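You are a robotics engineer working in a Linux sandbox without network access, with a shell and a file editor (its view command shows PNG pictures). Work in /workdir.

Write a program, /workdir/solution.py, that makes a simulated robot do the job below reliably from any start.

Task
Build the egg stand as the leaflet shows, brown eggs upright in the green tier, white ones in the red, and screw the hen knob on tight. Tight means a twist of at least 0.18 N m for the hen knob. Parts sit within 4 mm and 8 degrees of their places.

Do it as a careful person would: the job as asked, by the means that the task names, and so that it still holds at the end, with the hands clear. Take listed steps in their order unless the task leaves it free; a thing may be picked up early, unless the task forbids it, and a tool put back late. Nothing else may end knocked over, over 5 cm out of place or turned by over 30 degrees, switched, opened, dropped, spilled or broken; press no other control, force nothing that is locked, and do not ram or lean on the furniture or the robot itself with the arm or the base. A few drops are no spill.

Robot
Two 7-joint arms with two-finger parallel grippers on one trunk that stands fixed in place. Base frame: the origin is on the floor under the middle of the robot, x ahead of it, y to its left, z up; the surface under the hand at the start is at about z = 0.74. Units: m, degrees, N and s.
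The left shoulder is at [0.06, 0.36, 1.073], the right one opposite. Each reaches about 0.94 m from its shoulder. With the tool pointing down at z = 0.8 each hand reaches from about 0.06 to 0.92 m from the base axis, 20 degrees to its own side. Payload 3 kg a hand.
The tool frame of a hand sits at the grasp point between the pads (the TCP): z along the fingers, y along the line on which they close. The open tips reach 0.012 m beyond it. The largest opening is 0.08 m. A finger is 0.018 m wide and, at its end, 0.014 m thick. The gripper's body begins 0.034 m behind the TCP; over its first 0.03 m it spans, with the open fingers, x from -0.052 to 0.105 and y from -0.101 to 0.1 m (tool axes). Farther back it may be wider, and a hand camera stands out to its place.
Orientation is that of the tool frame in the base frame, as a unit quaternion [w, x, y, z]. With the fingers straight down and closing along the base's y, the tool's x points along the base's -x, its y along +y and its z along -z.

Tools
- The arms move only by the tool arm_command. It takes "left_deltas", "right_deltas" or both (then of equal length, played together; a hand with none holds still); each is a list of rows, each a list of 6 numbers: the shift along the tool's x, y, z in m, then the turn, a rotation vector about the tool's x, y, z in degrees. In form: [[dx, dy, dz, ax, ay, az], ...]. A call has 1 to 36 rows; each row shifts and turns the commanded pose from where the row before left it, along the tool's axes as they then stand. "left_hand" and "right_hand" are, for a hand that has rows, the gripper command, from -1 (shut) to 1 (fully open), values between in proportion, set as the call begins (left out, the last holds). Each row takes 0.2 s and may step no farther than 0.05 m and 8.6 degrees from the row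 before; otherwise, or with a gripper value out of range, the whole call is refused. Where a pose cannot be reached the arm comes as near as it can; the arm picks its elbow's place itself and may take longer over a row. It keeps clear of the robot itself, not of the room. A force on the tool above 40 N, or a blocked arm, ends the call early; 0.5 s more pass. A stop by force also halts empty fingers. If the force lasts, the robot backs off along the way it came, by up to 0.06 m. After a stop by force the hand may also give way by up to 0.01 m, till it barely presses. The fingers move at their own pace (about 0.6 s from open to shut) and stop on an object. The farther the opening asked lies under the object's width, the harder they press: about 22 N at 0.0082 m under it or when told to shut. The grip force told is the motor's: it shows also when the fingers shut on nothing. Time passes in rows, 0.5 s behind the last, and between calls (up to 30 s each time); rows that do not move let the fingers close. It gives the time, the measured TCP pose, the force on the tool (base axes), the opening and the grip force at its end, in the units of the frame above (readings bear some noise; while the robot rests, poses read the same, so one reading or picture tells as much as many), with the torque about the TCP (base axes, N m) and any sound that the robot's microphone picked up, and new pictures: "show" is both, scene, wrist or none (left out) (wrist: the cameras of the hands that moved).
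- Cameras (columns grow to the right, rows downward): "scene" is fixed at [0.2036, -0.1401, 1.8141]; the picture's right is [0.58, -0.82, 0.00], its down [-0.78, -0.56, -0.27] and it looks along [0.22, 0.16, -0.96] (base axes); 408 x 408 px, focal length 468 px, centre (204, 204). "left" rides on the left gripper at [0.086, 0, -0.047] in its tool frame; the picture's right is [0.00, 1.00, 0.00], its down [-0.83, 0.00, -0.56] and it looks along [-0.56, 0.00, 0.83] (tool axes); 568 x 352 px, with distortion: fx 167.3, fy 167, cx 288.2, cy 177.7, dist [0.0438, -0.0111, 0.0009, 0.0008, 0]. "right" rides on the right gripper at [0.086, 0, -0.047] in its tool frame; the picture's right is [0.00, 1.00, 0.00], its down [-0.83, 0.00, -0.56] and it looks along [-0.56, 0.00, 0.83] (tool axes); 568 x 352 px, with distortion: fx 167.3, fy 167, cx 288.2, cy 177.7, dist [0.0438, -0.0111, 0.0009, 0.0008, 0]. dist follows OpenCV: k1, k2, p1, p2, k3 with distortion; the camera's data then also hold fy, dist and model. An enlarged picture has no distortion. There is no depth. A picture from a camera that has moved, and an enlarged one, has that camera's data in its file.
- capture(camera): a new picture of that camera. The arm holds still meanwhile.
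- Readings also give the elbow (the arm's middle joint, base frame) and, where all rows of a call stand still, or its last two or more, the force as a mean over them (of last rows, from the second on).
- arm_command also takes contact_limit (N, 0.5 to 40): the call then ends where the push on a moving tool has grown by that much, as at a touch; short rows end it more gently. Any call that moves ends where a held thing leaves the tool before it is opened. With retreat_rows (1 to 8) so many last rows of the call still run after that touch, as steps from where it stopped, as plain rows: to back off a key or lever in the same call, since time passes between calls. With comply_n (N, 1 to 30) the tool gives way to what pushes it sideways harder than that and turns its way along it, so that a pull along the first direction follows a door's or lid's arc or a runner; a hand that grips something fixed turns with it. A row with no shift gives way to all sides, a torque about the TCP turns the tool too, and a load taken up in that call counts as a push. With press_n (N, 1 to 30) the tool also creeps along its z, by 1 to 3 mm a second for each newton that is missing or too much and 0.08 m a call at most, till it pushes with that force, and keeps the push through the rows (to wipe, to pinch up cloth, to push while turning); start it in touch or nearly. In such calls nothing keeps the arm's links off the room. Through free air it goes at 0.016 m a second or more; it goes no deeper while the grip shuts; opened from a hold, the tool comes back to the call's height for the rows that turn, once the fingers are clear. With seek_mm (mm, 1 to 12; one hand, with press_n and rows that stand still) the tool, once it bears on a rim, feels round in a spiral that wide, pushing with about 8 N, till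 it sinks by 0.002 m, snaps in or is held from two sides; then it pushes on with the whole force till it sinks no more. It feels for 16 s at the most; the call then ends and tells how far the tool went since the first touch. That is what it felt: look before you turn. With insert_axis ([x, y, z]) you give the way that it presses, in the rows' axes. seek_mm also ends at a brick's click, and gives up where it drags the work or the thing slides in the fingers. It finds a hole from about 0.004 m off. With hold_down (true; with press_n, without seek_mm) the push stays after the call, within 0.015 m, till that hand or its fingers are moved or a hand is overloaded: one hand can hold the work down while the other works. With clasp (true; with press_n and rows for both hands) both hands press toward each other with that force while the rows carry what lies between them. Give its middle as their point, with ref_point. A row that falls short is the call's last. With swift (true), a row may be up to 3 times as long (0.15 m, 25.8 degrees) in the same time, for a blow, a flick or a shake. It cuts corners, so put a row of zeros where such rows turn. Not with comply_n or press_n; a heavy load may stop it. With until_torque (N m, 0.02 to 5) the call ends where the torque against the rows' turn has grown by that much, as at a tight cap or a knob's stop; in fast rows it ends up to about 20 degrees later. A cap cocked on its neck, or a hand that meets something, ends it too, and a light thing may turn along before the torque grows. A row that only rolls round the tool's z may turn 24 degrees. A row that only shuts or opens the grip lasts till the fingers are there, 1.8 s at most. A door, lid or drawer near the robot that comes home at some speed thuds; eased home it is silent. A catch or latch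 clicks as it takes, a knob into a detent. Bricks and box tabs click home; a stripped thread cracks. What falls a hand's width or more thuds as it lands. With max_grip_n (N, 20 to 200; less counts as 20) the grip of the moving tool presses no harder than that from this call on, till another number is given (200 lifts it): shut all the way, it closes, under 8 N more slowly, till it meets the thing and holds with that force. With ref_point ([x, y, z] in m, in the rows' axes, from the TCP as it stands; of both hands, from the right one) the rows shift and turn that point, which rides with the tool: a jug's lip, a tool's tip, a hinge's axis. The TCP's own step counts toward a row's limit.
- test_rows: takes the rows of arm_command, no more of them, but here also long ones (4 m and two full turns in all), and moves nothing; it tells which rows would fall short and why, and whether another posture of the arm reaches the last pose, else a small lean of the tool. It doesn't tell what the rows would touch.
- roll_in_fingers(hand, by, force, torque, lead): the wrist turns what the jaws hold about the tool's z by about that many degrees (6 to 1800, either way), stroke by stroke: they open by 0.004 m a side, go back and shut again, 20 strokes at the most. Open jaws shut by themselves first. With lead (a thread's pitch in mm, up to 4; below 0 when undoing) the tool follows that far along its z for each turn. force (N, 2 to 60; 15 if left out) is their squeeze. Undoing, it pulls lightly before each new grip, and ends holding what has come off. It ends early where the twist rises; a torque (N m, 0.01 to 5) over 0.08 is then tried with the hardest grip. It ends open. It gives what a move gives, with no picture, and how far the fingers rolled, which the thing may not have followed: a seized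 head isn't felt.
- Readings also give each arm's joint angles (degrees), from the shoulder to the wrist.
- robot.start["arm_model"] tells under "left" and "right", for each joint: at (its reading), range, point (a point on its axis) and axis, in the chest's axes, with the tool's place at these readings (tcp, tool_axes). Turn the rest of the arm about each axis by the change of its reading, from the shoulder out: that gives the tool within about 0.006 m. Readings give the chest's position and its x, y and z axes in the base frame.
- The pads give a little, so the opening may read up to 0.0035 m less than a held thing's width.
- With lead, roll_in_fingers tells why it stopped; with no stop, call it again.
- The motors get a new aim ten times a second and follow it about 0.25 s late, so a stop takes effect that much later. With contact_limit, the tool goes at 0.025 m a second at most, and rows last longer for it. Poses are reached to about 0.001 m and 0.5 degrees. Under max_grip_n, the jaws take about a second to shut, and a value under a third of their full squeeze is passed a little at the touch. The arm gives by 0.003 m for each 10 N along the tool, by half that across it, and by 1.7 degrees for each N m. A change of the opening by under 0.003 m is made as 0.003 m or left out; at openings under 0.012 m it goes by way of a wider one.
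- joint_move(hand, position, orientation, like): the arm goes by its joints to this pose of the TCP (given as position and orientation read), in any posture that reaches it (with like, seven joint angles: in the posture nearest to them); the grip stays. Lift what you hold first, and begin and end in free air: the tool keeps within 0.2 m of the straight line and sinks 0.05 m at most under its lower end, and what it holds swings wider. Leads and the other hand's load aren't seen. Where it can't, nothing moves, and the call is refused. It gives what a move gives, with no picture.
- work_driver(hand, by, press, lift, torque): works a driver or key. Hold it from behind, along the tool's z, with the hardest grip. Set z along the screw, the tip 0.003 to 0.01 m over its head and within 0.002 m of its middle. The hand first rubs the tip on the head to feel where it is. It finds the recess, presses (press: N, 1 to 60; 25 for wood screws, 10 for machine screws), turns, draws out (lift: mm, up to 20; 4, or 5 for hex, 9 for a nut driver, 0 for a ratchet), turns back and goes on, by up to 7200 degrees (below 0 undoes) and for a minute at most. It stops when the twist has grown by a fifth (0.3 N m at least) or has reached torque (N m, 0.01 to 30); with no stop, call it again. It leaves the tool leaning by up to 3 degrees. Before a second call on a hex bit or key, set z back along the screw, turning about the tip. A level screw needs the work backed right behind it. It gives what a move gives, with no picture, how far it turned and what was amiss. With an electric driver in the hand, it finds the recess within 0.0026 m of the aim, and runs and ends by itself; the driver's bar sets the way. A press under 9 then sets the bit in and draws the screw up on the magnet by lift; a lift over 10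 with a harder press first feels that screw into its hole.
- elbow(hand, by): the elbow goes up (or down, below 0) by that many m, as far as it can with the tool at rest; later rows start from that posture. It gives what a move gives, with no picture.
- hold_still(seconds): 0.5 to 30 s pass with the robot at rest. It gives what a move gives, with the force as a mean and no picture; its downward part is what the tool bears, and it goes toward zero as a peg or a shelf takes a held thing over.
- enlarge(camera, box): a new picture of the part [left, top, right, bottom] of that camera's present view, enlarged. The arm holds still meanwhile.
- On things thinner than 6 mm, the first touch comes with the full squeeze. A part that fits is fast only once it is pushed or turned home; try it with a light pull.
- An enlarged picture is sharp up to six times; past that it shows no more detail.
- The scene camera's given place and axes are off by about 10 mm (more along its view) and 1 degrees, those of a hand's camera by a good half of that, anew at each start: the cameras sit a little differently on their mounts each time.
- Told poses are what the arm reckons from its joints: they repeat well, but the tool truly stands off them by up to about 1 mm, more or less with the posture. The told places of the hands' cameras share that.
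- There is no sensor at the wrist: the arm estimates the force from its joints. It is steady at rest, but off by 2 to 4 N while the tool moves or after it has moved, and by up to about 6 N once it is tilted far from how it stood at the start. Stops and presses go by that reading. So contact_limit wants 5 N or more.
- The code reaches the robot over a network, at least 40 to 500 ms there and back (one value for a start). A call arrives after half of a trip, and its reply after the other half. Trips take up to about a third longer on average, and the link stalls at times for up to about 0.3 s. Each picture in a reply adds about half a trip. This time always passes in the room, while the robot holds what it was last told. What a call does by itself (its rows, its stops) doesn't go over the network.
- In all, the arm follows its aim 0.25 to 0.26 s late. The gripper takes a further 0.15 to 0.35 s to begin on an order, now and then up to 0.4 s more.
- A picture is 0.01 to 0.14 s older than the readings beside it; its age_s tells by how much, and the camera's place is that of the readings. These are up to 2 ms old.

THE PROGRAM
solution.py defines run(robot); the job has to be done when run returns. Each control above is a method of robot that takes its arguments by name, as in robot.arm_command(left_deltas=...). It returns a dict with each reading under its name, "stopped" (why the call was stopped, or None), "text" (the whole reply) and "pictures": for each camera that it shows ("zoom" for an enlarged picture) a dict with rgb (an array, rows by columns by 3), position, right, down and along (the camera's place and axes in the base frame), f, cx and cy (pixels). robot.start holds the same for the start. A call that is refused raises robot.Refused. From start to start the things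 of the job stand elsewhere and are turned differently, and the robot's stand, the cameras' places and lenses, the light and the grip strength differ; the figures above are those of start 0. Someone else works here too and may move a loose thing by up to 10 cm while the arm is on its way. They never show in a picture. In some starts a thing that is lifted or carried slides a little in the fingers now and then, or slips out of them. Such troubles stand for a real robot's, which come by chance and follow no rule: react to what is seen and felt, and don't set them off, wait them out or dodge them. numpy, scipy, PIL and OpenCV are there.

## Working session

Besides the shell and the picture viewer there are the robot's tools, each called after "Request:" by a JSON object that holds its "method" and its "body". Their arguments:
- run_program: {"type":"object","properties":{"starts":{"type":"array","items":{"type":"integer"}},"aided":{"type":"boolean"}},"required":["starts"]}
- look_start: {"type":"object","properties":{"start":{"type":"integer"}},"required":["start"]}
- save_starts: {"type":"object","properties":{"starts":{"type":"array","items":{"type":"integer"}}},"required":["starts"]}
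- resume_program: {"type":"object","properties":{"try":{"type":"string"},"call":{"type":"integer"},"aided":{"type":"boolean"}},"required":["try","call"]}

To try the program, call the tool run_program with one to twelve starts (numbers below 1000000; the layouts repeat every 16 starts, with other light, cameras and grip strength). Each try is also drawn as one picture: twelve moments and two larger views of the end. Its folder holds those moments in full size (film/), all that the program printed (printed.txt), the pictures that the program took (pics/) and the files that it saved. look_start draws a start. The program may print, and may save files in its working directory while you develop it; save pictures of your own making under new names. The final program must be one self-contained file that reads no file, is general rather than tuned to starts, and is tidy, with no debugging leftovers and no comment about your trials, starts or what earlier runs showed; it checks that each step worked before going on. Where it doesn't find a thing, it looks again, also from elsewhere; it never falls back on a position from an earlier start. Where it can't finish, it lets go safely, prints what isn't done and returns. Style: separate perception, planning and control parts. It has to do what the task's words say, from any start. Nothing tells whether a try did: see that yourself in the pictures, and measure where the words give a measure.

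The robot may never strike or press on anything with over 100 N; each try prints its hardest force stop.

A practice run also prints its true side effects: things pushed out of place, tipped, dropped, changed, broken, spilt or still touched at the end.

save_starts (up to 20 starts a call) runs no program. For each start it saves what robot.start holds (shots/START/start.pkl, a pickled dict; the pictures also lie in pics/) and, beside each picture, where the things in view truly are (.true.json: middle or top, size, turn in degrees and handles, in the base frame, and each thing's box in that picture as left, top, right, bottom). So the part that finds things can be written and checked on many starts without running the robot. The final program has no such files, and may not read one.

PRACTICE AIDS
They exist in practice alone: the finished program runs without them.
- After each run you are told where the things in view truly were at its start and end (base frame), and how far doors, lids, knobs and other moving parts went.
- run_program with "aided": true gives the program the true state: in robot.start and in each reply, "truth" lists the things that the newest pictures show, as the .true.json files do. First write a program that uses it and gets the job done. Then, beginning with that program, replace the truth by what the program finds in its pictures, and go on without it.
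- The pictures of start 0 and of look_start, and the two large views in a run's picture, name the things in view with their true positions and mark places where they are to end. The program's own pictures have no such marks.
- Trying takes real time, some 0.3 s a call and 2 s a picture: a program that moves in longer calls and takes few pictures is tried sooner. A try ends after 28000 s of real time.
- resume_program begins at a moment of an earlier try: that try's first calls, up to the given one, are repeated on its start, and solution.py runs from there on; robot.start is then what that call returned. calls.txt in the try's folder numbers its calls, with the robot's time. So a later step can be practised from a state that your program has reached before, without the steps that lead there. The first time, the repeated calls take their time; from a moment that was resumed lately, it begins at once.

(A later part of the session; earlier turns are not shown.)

```bash
cd /workdir && wc -l src/*.py && cat src/00_head.py src/10_models.py
```

```text
   156 src/00_head.py
   143 src/10_models.py
   314 src/20_perception.py
   459 src/25_finding.py
   516 src/30_planning.py
   134 src/40_control.py
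   368 src/50_job.py
  2090 total
"""Builds the egg stand: collar, green tier, brown eggs, long collar, red tier, white eggs, collar, hen.

Lengths are in metres. A pose is a 4 x 4 matrix. A part's own frame has its origin in the middle
of its underside and z along its axis.
"""
from contextlib import suppress
from dataclasses import dataclass, replace
from functools import cached_property
from itertools import combinations, cycle, product

import cv2
import numpy as np
from scipy import ndimage
from scipy.spatial.transform import Rotation

MM = 0.001
HANDS = ("left", "right")
UP = np.array([0.0, 0.0, 1.0])


# ======================================================================================
# Geometry
# ======================================================================================

def turn(vector):
    """Rotation matrix of a rotation vector (radians)."""
    return cv2.Rodrigues(np.array(vector, float))[0]


def turn_vector(matrix):
    return Rotation.from_matrix(matrix).as_rotvec()


def about(axis, degrees):
    return turn(np.eye(3)["xyz".index(axis)] * np.radians(degrees))


def make_pose(position=(0, 0, 0), rotation=np.eye(3)):
    pose = np.eye(4)
    pose[:3, :3], pose[:3, 3] = rotation, position
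    return pose


def invert(pose):
    return make_pose(-pose[:3, :3].T @ pose[:3, 3], pose[:3, :3].T)


def apply(pose, points):
    return np.asarray(points) @ pose[:3, :3].T + pose[:3, 3]


def shifted(pose, shift):
    return make_pose(pose[:3, 3] + shift, pose[:3, :3])


def at_height(pose, z):
    return shifted(pose, UP * (z - pose[2, 3]))


def heading(pose):
    """Direction of a pose's x axis about the vertical, in degrees."""
    return np.degrees(np.arctan2(pose[1, 0], pose[0, 0]))


def tilt(pose):
    """Angle between a pose's z axis and the vertical, in degrees."""
    return np.degrees(np.arccos(np.clip(pose[2, 2], -1, 1)))


def distance(a, b):
    return np.linalg.norm(a[:3, 3] - b[:3, 3])


def angle_between(a, b):
    return np.degrees(np.linalg.norm(turn_vector(a[:3, :3].T @ b[:3, :3])))


def between(a, b, step, step_degrees):
    """Evenly spaced poses from just after a up to b."""
    count = int(max(1, np.ceil(distance(a, b) / step), np.ceil(angle_between(a, b) / step_degrees)))
    swing = turn_vector(a[:3, :3].T @ b[:3, :3])
    return [make_pose(a[:3, 3] + t * (b[:3, 3] - a[:3, 3]), a[:3, :3] @ turn(t * swing))
            for t in np.arange(1, count + 1) / count]


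def tool_down(yaw=0.0, lean=0.0):
    """Fingers down and the camera looking towards `yaw`; a lean above 0 lifts the camera's side."""
    return about("z", yaw) @ about("y", lean) @ np.diag([-1.0, 1.0, -1.0])


class Chain:
    """Kinematics of one arm, for many postures at once."""

    def __init__(self, model, chest):
        self.zero = np.radians(model["at"])
        self.limits = np.radians(model["range"])
        self.points = apply(chest, model["point"])
        axes = np.array(model["axis"]) @ chest[:3, :3].T
        self.axes = axes / np.linalg.norm(axes, axis=1, keepdims=True)
        self.twists = np.zeros((7, 4, 4))
        self.twists[:, :3, :3] = np.cross(np.eye(3), self.axes[:, None])
        self.twists[:, :3, 3] = np.cross(self.points, self.axes)
        tool = Rotation.from_matrix(np.array(model["tool_axes"]).T).as_matrix()
        self.tool = chest @ make_pose(model["tcp"], tool)
        self.shoulder = self.points[0]
        self.roll_sense = np.sign(self.axes[6] @ self.tool[:3, 2])

    def forward(self, joints):
        """Tool poses, and each joint's point and axis."""
        joints = np.atleast_2d(joints)
        angles = (joints - self.zero)[..., None, None]
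        frames = np.eye(4) + np.sin(angles) * self.twists + (1 - np.cos(angles)) * (self.twists @ self.twists)
        for joint in range(1, 7):
            frames[:, joint] = frames[:, joint - 1] @ frames[:, joint]
        points = (frames[..., :3, :3] @ self.points[..., None])[..., 0] + frames[..., :3, 3]
        return frames[:, 6] @ self.tool, points, (frames[..., :3, :3] @ self.axes[..., None])[..., 0]

    def solve(self, poses, spare=True):
        """Elbow-up postures for the poses, and a cost for each: infinite where out of reach or without room to spare."""
        poses = np.reshape(poses, (-1, 4, 4))
        way = poses[:, :3, 3] - 0.2 * poses[:, :3, 2] - self.shoulder
        joints = np.tile(np.radians([0.0, 15, 0, 115, 0, 55, 0]), (len(poses), 1))
        joints[:, 0] = np.arctan2(way[:, 1], way[:, 0]) * np.sign(self.axes[0, 2])
        low, high = self.limits.T
        for _ in range(24):
            tool, points, axes = self.forward(joints)
            twist = (tool[:, :3, :3].transpose(0, 2, 1) @ poses[:, :3, :3])
            roll = np.arctan2(twist[:, 1, 0] - twist[:, 0, 1], twist[:, 0, 0] + twist[:, 1, 1])
            joints[:, 6] += roll * self.roll_sense
            error = np.hstack([poses[:, :3, 3] - tool[:, :3, 3],
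                               0.3 * np.cross(tool[:, :3, 2], poses[:, :3, 2])])
            if np.abs(error).max(initial=0) < 0.1 * MM:
                break
            swing = axes - (axes @ tool[:, :3, 2:3]) * tool[:, None, :3, 2]
            jacobian = np.concatenate([np.cross(axes, tool[:, None, :3, 3] - points), 0.3 * swing], 2)
            jacobian = jacobian[:, :6].transpose(0, 2, 1)
            normal = jacobian.transpose(0, 2, 1) @ jacobian + np.diag([1e-4, 1e-4, 1.0, 1e-4, 1e-4, 1e-4])
            step = np.linalg.solve(normal, jacobian.transpose(0, 2, 1) @ error[..., None])[..., 0]
            step[:, 2] = 0
            step *= 0.35 / np.maximum(0.35, np.abs(step).max(1, keepdims=True))
            joints[:, :6] = np.clip(joints[:, :6] + step, low[:6], high[:6])
        middle = (low[6] + high[6]) / 2
        joints[:, 6] = (joints[:, 6] - middle + np.pi) % (2 * np.pi) - np.pi + middle
        cost = self.strain(joints) if spare else np.zeros(len(joints))
        cost[np.linalg.norm(error, axis=1) > 2 * MM] = np.inf
        return joints, cost

    def strain(self, joints):
        """How near a posture is to a joint's end, a stretched elbow or a straight wrist."""
        angles = np.degrees(joints)
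        low, high = np.degrees(self.limits.T)
        room = np.minimum(angles - low, high - angles)
        cost = np.clip(1 - room / 25, 0, None).sum(1)
        cost += np.clip((60 - angles[:, 3]) / 20, 0, None) + np.clip((20 - angles[:, 5]) / 15, 0, None)
        cost[(room.min(1) < 6) | (room[:, 6] < 12) | (angles[:, 3] < 38)] = np.inf
        return cost


# ======================================================================================
# Models of the things (sizes in millimetres)
# ======================================================================================

def lathe(profile, sides=24, at=(0, 0, 0), rotation=np.eye(3), stretch=(1, 1, 1)):
    """A closed (radius, height) outline swept round z, as a grid of corner points.

    With four sides the radius is half the width across the flats.
    """
    radius, height = np.array(profile, float).T
    radius = np.maximum(radius, 0.001) * (np.sqrt(2) if sides == 4 else 1)
    angle = (np.arange(sides) + 0.5) * 2 * np.pi / sides
    grid = np.stack([np.outer(radius, np.cos(angle)), np.outer(radius, np.sin(angle)),
                     np.outer(height, np.ones(sides))], -1)
    return ((grid * stretch) @ rotation.T + at) * MM


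def tube(inner, outer, low, high):
    return [(inner, low), (outer, low), (outer, high), (inner, high)]


def block(size, at, rotation=np.eye(3)):
    return lathe(tube(0, 0.5, -0.5, 0.5), 4, at, rotation, size)


def plate(corners, thickness):
    """A convex plate in the x-z plane, its corners given clockwise."""
    x, z = np.array(corners, float).T
    rim, across = np.column_stack([x, 0 * x, z]), np.array([0, thickness / 2, 0])
    middle = rim.mean(0) + (rim - rim.mean(0)) * 1e-4
    return np.stack([middle - across, rim - across, rim + across, middle + across]) * MM


def ball(size, at):
    angle = np.linspace(0, np.pi, 11)
    return lathe(np.column_stack([np.sin(angle), -np.cos(angle)]) / 2, 20, at, stretch=size)


class Shape:
    """A solid made of swept pieces: its flat faces, their edges, and points spread over it."""

    def __init__(self, *grids, spacing=3 * MM):
        faces, edges, sides = [], [], []
        for grid in grids:
            number = sum(map(len, faces)) + np.arange(grid[..., 0].size).reshape(grid.shape[:2])
            along, across = np.roll(grid, -1, 1), np.roll(grid, -1, 0)
            faces.append(np.stack([grid, along, np.roll(along, -1, 0), across], 2).reshape(-1, 4, 3))
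            for axis, end in enumerate((along, across)):
                edges.append(np.stack([grid, end], 2).reshape(-1, 2, 3))
                sides.append(np.stack([number, np.roll(number, 1, axis)], 2).reshape(-1, 2))
        faces, edges, sides = map(np.concatenate, (faces, edges, sides))
        normals = np.cross(faces[:, 2] - faces[:, 0], faces[:, 3] - faces[:, 1])
        width = np.linalg.norm(faces[:, [1, 2]] - faces[:, [0, 3]], axis=2).max(1)
        real = width > 0.6 * MM
        keep = real[sides].all(1) & (np.linalg.norm(edges[:, 1] - edges[:, 0], axis=1) > 0.6 * MM)
        self.faces = faces[real]
        self.normals = normals[real] / np.linalg.norm(normals[real], axis=1, keepdims=True)
        self.levels = (self.normals * self.faces[:, 0]).sum(1)
        self.edges, self.sides = edges[keep], (np.cumsum(real) - 1)[sides[keep]]
        self.sharp = np.prod(self.normals[self.sides], 1).sum(1) < 0.8
        self.corners = np.unique(self.faces.reshape(-1, 3).round(6), axis=0)
        self.middle = (self.corners.min(0) + self.corners.max(0)) / 2
        self.radius = np.linalg.norm(self.corners - self.middle, axis=1).max()
        self.points = self.spread(spacing)

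    def spread(self, spacing):
        points = []
        for a, b, c, d in self.faces:
            u, v = (np.linspace(0, 1, 2 + int(max(np.linalg.norm(p), np.linalg.norm(q)) / spacing))
                    for p, q in ((b - a, c - d), (d - a, c - b)))
            near, far = a + np.outer(u, b - a), d + np.outer(u, c - d)
            points.append((near + v[:, None, None] * (far - near)).reshape(-1, 3))
        points = np.concatenate(points)
        points = np.concatenate([self.corners, points])
        return points[np.unique(np.round(points / spacing), axis=0, return_index=True)[1]]


def collar_shape(height):
    return Shape(lathe([(10.5, 0), (14.5, 0), (14.5, height), (10.5, height), (8.8, height - 2), (8.8, 2)], 32))


def tier_shape(reach, first_arm):
    pieces = [lathe(tube(6.4, 14, 0, 24), 4)]
    for arm in range(4):
        way = about("z", first_arm + 90 * arm)
        pieces.append(lathe(tube(17.4, 23.5, 0, 5.7), 32, way @ (reach, 0, 0)))
        pieces.append(block((reach - 32, 9.8, 5.4), way @ ((reach - 10) / 2, 0, 2.7), way))
    return Shape(*pieces)


EGG = Shape(lathe([(0, 0), (8, 0), (12.9, 4), (18.3, 10.5), (20.5, 18), (21.3, 25), (20.3, 33), (17.4, 41.5),
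                   (13.3, 49), (8.2, 54), (0, 56)], 32))
SHORT_COLLAR, LONG_COLLAR = collar_shape(18), collar_shape(40)
GREEN_TIER, RED_TIER = tier_shape(64, 0), tier_shape(54, 45)
FOOT = Shape(lathe([(0, 0), (62, 0), (62, 4), (14, 18), (0, 18)], 64),
             lathe([(0, 17), (5.9, 17), (5.9, 133), (3, 140), (0, 140)], 4),
             lathe([(0, 139), (3.9, 139), (3.9, 154.6), (3.2, 155.6), (0, 155.6)], 16))
HEN = Shape(lathe([(4, 0), (13, 0), (13, 16), (10.9, 19), (4, 19)]),
            ball((40, 27, 24.7), (0, 0, 29.2)),
            lathe([(0, 32), (6.5, 32), (6.5, 47), (3, 53), (0, 53.5)], 16, (12, 0, 0)),
            plate([(7.5, 51), (7.5, 56.2), (12, 58.6), (16.5, 56.2), (16.5, 51)], 3),
            lathe([(0, 0), (2.2, 0), (0.8, 4.5), (0, 4.5)], 6, (17.8, 0, 46.5), about("y", 90)),
            plate([(-20, 33), (-23.2, 51), (-17.8, 51), (-9.6, 39)], 5.7))
BOARD_SIZE, TRAY_SIZE, HOLE_RADIUS, HOLE_OFFSET = (318.5, 778, 9), (56, 137, 14), 17.5, 37.5
WALL = 0.57  # A wall stands by the table's left end, a little farther than this from the board's middle.
TRAYS = [(-105, -237.5), (-35, -275), (35, -237.5), (105, -275)]
BOARD = Shape(block(BOARD_SIZE, (0, 0, -4.5)), *[block(TRAY_SIZE, (x, y, 7)) for x, y in TRAYS], spacing=4 * MM)
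LEAFLET = Shape(plate([(-96.5, 0), (0, 265), (96.5, 0)], 420), spacing=4 * MM)
LEAFLET_HEM = Shape(block((30, 420, 1), (-81.5, 0, 0)))

COLLARS, TIERS = (SHORT_COLLAR, LONG_COLLAR), {GREEN_TIER: "green", RED_TIER: "red"}
ROUND = (EGG, *COLLARS)
CORE = {EGG: 21 * MM, HEN: 14 * MM, SHORT_COLLAR: 11 * MM, LONG_COLLAR: 14 * MM, GREEN_TIER: 14 * MM, RED_TIER: 14 * MM}
POST_TOP, STUD_TOP, THREAD_PITCH = 133 * MM, 156 * MM, 1.25 * MM


@dataclass(eq=False)
class Seat:
    """A part's place on the stand, in the foot's frame, and the part that was seen to sit there."""
    name: str
    shape: Shape
    colour: str
    pose: np.ndarray
    tier: object = None
    thing: object = None


def leaflet_order():
    """The seats in the leaflet's order. Opposite rings follow each other, so the tier stays level."""
    def on_post(name, shape, colour, height):
        return Seat(name, shape, colour, make_pose(UP * height * MM))

    def in_rings(tier, colour, reach, first_arm):
        return [Seat(f"{colour} egg", EGG, colour,
                     shifted(tier.pose, about("z", first_arm + arm) @ (reach, 0, -4) * MM), tier)
                for arm in (0, 180, 90, 270)]

    green, red = on_post("green tier", GREEN_TIER, "green", 36), on_post("red tier", RED_TIER, "red", 100)
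    return [on_post("lower short collar", SHORT_COLLAR, "brown", 18), green, *in_rings(green, "brown", 64, 0),
            on_post("long collar", LONG_COLLAR, "brown", 60), red, *in_rings(red, "white", 54, 45),
            on_post("upper short collar", SHORT_COLLAR, "brown", 124), on_post("hen knob", HEN, "white", 142)]
```

```bash
cd /workdir && cat src/50_job.py
```

```text
# ======================================================================================
# The job
# ======================================================================================

# Where each hand first looks from: position, yaw and lean.
SURVEY = {"right": [((0.40, -0.20, 1.02), 0, 10), ((0.55, -0.25, 1.02), 70, 0), ((0.62, -0.05, 1.03), 0, 25),
                    ((0.52, 0.05, 1.02), -45, 0), ((0.40, 0.10, 1.02), 10, -10)],
          "left": [((0.40, 0.42, 1.02), 0, 10), ((0.55, 0.45, 1.02), -70, 0), ((0.62, 0.25, 1.03), 0, 25),
                   ((0.52, 0.20, 1.02), 70, 0), ((0.42, 0.12, 1.02), 0, -10)]}
SEARCH_GRIDS = ([(x, y) for x in (-0.08, 0.14) for y in (-0.33, -0.11, 0.11, 0.33)],
                [(x, y) for x in (-0.13, 0.03, 0.19) for y in (-0.44, -0.22, 0, 0.22, 0.44)])
OPEN, HOVER = 0.08, 0.06
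MOST_MOVES, MOST_TROUBLES, MOST_STROKES = 50, 25, 20
TIGHT = 0.26  # N m, with room to spare over the twist that is asked for.
LAST_PULL = 6  # Degrees that the hand turns on once the hen resists.


def globe(point, radius, height=0.035):
    """Points that span a flattened ball."""
    return point + np.array([*(about("z", yaw)[:, 0] * radius for yaw in range(0, 360, 45)), UP * height, -UP * height])


class Job:
    """Builds the stand part by part: look, plan, move, check. One hand works while the other waits."""

    def __init__(self, robot):
        self.arms = {hand: Arm(robot, hand) for hand in HANDS}
        self.arm = self.arms["left"]
        self.scene = self.planner = None
        self.load = self.taken_at = self.last_seen = None
        self.unfound, self.tight = 0, False

    # ---- getting about

    def travel(self, goal):
        """Takes the hand, and what it holds, to a pose by way of a safe height."""
        arm = self.arm
        legs = self.planner.way(arm.hand, arm.aim, goal, arm.opening, self.load)
        if not legs:
            raise NoWay(f"no free way for the {arm.hand} hand")
        for leg in legs:
            if self.load:
                arm.go(*leg.path, leg.goal)
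            else:
                arm.go(leg.path[0], step=0.04)
                arm.jump(leg.path[-1], leg.joints, leg.path)
                arm.go(leg.goal, step=0.04)

    def use(self, hand):
        if hand != self.arm.hand:
            self.travel(PARKING[self.arm.hand])
            self.arm = self.arms[hand]

    # ---- looking

    def look(self, point, radius, hand=None, height=0.035):
        """Two enlarged pictures, from different sides, of what lies round a point."""
        hand, tools = self.planner.viewpoints(point, hand or self.arm.hand)
        if not hand:
            return []
        self.use(hand)
        if self.arm.opening < OPEN - 5 * MM:
            self.arm.go(lifted(self.arm.aim, CARRY_HEIGHT))
            self.arm.set_opening(OPEN)
        views = []
        for tool in sorted(tools, key=lambda tool: angle_between(tool, self.arm.aim)):
            with suppress(NoWay):
                self.travel(tool)
                views.append(self.arm.photograph(globe(point, radius, height)))
        return views

    def survey(self):
        """Finds the board, the leaflet and the foot, and learns from them how the cameras sit."""
        views = []
        for arm in self.arms.values():
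            arm.go(lifted(arm.aim, 1.08))
            arm.jump(PARKING[arm.hand], arm.chain.solve(PARKING[arm.hand])[0][0])
        for hand, stations in SURVEY.items():
            arm = self.arms[hand]
            for tool in [*(make_pose(position, tool_down(yaw, lean)) for position, yaw, lean in stations), PARKING[hand]]:
                arm.jump(tool, arm.chain.solve(tool)[0][0])
                if tool is not PARKING[hand]:
                    views.append(arm.photograph())
        self.scene = Scene(views, [self.arms[hand].camera for hand in HANDS])
        self.planner = Planner(self.scene, {hand: arm.chain for hand, arm in self.arms.items()})
        views += [view for hand in HANDS for view in self.look(self.scene.foot.middle, 0.09, hand, 0.1)]
        self.scene.find_foot(views)
        self.scene.calibrate(views, (3, 2, 1))
        self.scene.find_foot(views)

    def inspect(self, thing, hand=None):
        self.scene.update(self.look(thing.middle, thing.shape.radius + 0.04, hand), Floorplan.round(thing.middle, 0.12))

    def search(self):
        """Looks for lacking parts: where one was last seen, then all over the board and round it."""
        scene = self.scene
        points = [] if self.last_seen is None else [self.last_seen]
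        for grid in SEARCH_GRIDS:
            tiles = [apply(scene.board.pose, (x, y, 0)) for x, y in grid]
            start = self.arm.aim[:3, 3] if self.last_seen is None else self.last_seen
            points += sorted(tiles, key=lambda tile: np.linalg.norm(tile - start))
        inspected = []
        for point in points:
            if scene.missing:
                point = np.append(point[:2], TABLE + 0.025)
                scene.update(self.look(point, 0.15), Floorplan.round(point, 0.16))
            for thing in list(scene.loose):
                if thing.score < SURE and thing in scene.loose and np.linalg.norm(thing.middle - point) < 0.16:
                    if all(np.linalg.norm(thing.middle - place) > 0.01 for place in inspected):
                        inspected.append(thing.middle)
                        self.inspect(thing)
        self.last_seen, self.unfound = None, scene.missing

    def review(self, seat):
        self.scene.review(seat, self.look(self.scene.seated(seat).middle, 0.06, height=0.06))

    def check_stand(self, served=None):
        """Looks at the stand, above all at the seat just served, and again more closely at what seems amiss."""
        scene = self.scene
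        for radius in (0.1, 0.2, 0.1):
            point = (scene.foot.middle + scene.seated(served).middle) / 2 if served else scene.foot.middle
            views = self.look(point, radius, height=0.1)
            if scene.follow_stand(views):
                break
            scene.find_foot(views)
        else:
            raise Trouble("the stand is not where it was")
        for seat in scene.doubts(views, served):
            self.review(seat)

    # ---- moving a part

    def reach_down(self, tool, opening):
        """Brings the fingers, with this opening, down to a pose from just above it."""
        self.arm.set_opening(opening)
        self.arm.go(shifted(tool, UP * (HOVER - 0.01)))
        if not self.arm.lower(tool, 8, 2.5 * MM):
            raise Trouble("the fingers met something on their way down")

    def approach(self, plan):
        """Brings the fingers to their place at a part, after a last look from just above. Returns that place."""
        thing = plan.thing
        self.travel(shifted(thing.pose @ plan.grip, UP * HOVER))
        if not self.scene.confirm(thing, self.arm.photograph(globe(thing.middle, thing.shape.radius + 0.015))):
            raise Trouble("the part is not where it was")
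        self.reach_down(thing.pose @ plan.grip, plan.opening)
        return thing.pose @ plan.grip

    def take(self, plan):
        arm, thing = self.arm, plan.thing
        self.taken_at = self.approach(plan)
        arm.set_opening(0)
        if not plan.width - 7 * MM < arm.opening < plan.opening - 5 * MM:
            arm.set_opening(plan.opening)
            raise Trouble("the fingers did not shut on the part")
        self.scene.loose.remove(thing)
        self.load = thing.moved(invert(arm.pose) @ thing.pose)
        arm.go(shifted(arm.aim, UP * 0.03), step=0.01)

    def line_up(self, plan):
        """Carries the part over its goal and sees how it lies in the fingers. Returns the tool pose at the goal."""
        arm, scene, seat, goal = self.arm, self.scene, plan.seat, plan.goal
        on_stand = plan.kind == "to_seat"
        rise = scene.foot.pose[2, 3] + STUD_TOP + 0.012 - goal[2, 3] if on_stand and seat.shape is not EGG else 0.04
        self.travel(shifted(goal @ invert(self.load.pose), UP * rise))
        frame = [globe(arm.pose[:3, 3], 0.035), *([globe(scene.foot.pose[:3, 3], 0.05)] if on_stand else [])]
        view = arm.photograph(np.concatenate(frame))
        load = self.load = scene.find_in_hand(self.load, view)
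        if on_stand:
            held, in_seat = [load.moved(arm.pose @ load.pose)], invert(scene.seated(seat).pose) @ goal
            if not scene.follow_stand([view], held):
                raise Trouble("the stand is not where it was")
            goal = scene.seated(seat).pose @ in_seat
        tool = goal @ invert(load.pose)
        arm.go(shifted(tool, UP * (rise - 0.004)))
        return tool

    def let_go(self, opening, seat=None):
        """Opens the fingers and lifts them off the part, which stays in a seat or loose."""
        arm, load = self.arm, self.load
        part, self.load = load.moved(arm.pose @ load.pose), None
        arm.set_opening(opening)
        if seat:
            self.scene.fill(seat, part)
        else:
            self.scene.loose.append(part)
        arm.go(shifted(arm.aim, UP * HOVER), step=0.015)

    def put(self, plan):
        """Lowers the held part to its goal; if it catches on the way, it is lifted and lined up again."""
        arm, on_post = self.arm, plan.kind == "to_seat" and plan.seat.shape is not EGG
        for _ in range(3):
            tool = self.line_up(plan)
            if on_post and plan.seat.shape is HEN:
                done = self.start_hen(tool)
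            elif on_post:
                done = arm.lower(tool, 7, max(3 * MM, self.scene.foot.pose[2, 3] + POST_TOP - 6 * MM - plan.goal[2, 3]))
            else:
                done = arm.lower(shifted(tool, -UP * 1.5 * MM), 5, 7 * MM)
            if arm.opening < plan.width / 2:
                raise Trouble("the part slipped out")
            if done:
                return self.let_go(plan.opening, plan.seat if plan.kind == "to_seat" else None)
        raise Trouble(f"the {plan.seat.name} does not go down")

    def shove(self, plan):
        shift = plan.goal[:3, 3] - plan.thing.pose[:3, 3]
        tool = self.approach(plan)
        self.arm.move(shifted(tool, shift), step=0.005, contact_limit=10)
        plan.thing.pose = shifted(plan.thing.pose, shift * (1 - 0.01 / np.linalg.norm(shift)))
        back = shifted(self.arm.aim, -0.15 * shift)
        self.arm.go(back, shifted(back, UP * HOVER), step=0.015)

    def advance(self, seat):
        """Makes the next move towards filling a seat."""
        scene = self.scene
        if scene.stack and scene.lacking(seat) > 0 and scene.missing > self.unfound:
            self.review(seat)
            if seat.thing:
                return
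        if scene.missing > self.unfound or not scene.like(seat):
            self.search()
        plan = self.planner.decide(seat) if scene.like(seat) else None
        if not plan:
            for thing in scene.like(seat):
                scene.loose.remove(thing)
            raise Trouble(f"no {seat.name} is found that a hand can take")
        self.last_seen = plan.thing.middle
        self.inspect(plan.thing, plan.hand)
        thing = next((thing for thing in scene.like(plan.thing) if np.linalg.norm(thing.middle - self.last_seen) < 0.015), None)
        if thing and scene.sits(thing, seat):
            return scene.fill(seat, thing)
        plan = thing and self.planner.anew(plan, thing)
        if not plan:
            return
        self.use(plan.hand)
        if plan.kind == "shove":
            return self.shove(plan)
        self.take(plan)
        self.put(plan)
        self.last_seen = plan.goal[:3, 3]
        if plan.kind == "to_seat":
            self.check_stand(seat)

    # ---- the hen

    def start_hen(self, tool):
        """Sets the held hen on the stud and gives it half a turn. Returns whether it went on."""
        arm, entered = self.arm, tool[2, 3] + 10 * MM
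        arm.lower(shifted(tool, UP * 6 * MM), 7, 0.02)
        arm.press(6)
        if arm.pose[2, 3] > entered:
            arm.press(8, seek_mm=3)
            arm.aim = arm.pose
        if arm.pose[2, 3] > entered:
            return False
        arm.screw(STROKE, 10, until_torque=0.25)
        return True

    def tighten(self):
        """Turns the hen down stroke by stroke till the twist is high enough."""
        scene, seat = self.scene, self.scene.seats[-1]
        plan = self.planner.tightening(seat)
        if not plan:
            raise Trouble("no hand can turn the hen")
        self.use(plan.hand)
        arm, on_foot = self.arm, invert(scene.foot.pose) @ plan.goal @ plan.grip
        self.travel(shifted(scene.foot.pose @ on_foot, UP * HOVER))
        if not scene.follow_stand([arm.photograph(globe(scene.foot.middle, 0.1, 0.1))]):
            raise Trouble("the stand is not where it was")
        self.reach_down(scene.foot.pose @ on_foot, plan.opening)
        start, lowest = arm.aim, apply(scene.seated(seat).pose, plan.grip[:3, 3])[2]
        for _ in range(MOST_STROKES):
            self.tight, pull = self.stroke(plan)
            if self.tight:
                break
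            start = at_height(shifted(start, GIVE * pull), max(lowest, start[2, 3] - THREAD_PITCH * STROKE / 360))
            arm.go(start @ make_pose(rotation=about("z", STROKE / 2)), start, step_degrees=20)
        arm.go(shifted(arm.aim, UP * HOVER), step=0.015)
        self.check_stand(seat)
        self.tight &= bool(seat.thing) and seat.thing.pose[2, 3] < scene.seated(seat).pose[2, 3] + 2 * MM

    def stroke(self, plan):
        """Gives the hen half a turn, or less if it comes tight on the way, and ends open.

        Returns whether it came tight, and how it pulled at the hand: that is towards the stud's true axis.
        """
        arm, start, left, tight, pulls = self.arm, self.arm.aim, STROKE, False, []
        while left > 0 and not tight:
            taken_up, _ = arm.set_opening(0)
            if arm.opening < plan.width - 7 * MM:
                raise Trouble("the hen is not between the fingers")
            resists = arm.screw(left, 6, until_torque=0.25)
            left = min(left, STROKE - angle_between(start, arm.aim)) - LAST_PULL if resists else 0
            if resists:
                arm.screw(LAST_PULL, 2)
            let_off, twist = arm.set_opening(plan.opening)
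            tight = bool(resists) and -twist[2] > TIGHT
            pulls += [taken_up, -let_off]
        return tight, np.mean(pulls, 0)

    # ---- the whole

    def recover(self):
        """Frees the hand, putting back what it holds, and gets clear."""
        arm = self.arm
        arm.aim = arm.pose
        if self.load and arm.opening < 8 * MM:
            self.load, self.last_seen = None, arm.pose[:3, 3]
        if self.load:
            try:
                self.travel(shifted(self.taken_at, UP * 0.04))
                arm.lower(shifted(self.taken_at, -UP * MM), 5, 0.02)
            finally:
                if arm.opening < 8 * MM:
                    self.load, self.last_seen = None, arm.pose[:3, 3]
                elif distance(arm.pose, self.taken_at) < 0.02:
                    self.let_go(arm.opening + 0.012)
        elif 8 * MM < arm.opening < OPEN - 5 * MM and arm.reading("grip_force") > 8:
            arm.set_opening(arm.opening + 0.012)
        arm.go(lifted(arm.aim, CARRY_HEIGHT), step=0.02)

    def build(self):
        troubles, shaken = 0, False
        for _ in range(MOST_MOVES):
            try:
                if shaken:
                    self.recover()
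                    self.check_stand()
                    shaken = False
                seat = next((seat for seat in self.scene.seats if not seat.thing), None)
                if seat:
                    self.advance(seat)
                elif not self.tight:
                    self.tighten()
                else:
                    return
            except Trouble as trouble:
                print(f"Trying again: {trouble}.")
                troubles, shaken = troubles + 1, True
                if troubles > MOST_TROUBLES:
                    return

    def finish(self):
        """Lets go, takes the hand away and tells what is not done."""
        if self.scene:
            try:
                self.recover()
                self.travel(PARKING[self.arm.hand])
            except Trouble as trouble:
                print(f"The hand could not be cleared: {trouble}.")
        undone = [seat.name for seat in (self.scene.seats if self.scene else leaflet_order()) if not seat.thing]
        if undone or not self.tight:
            print("Not done:", ", ".join([*undone, *([] if self.tight else ["tightening the hen knob"])]))
        else:
            print("The egg stand is built and the hen knob is tight.")


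def run(robot):
    job = Job(robot)
    try:
        job.survey()
        job.build()
    except Trouble as trouble:
        print(f"Stopped: {trouble}.")
    job.finish()
```

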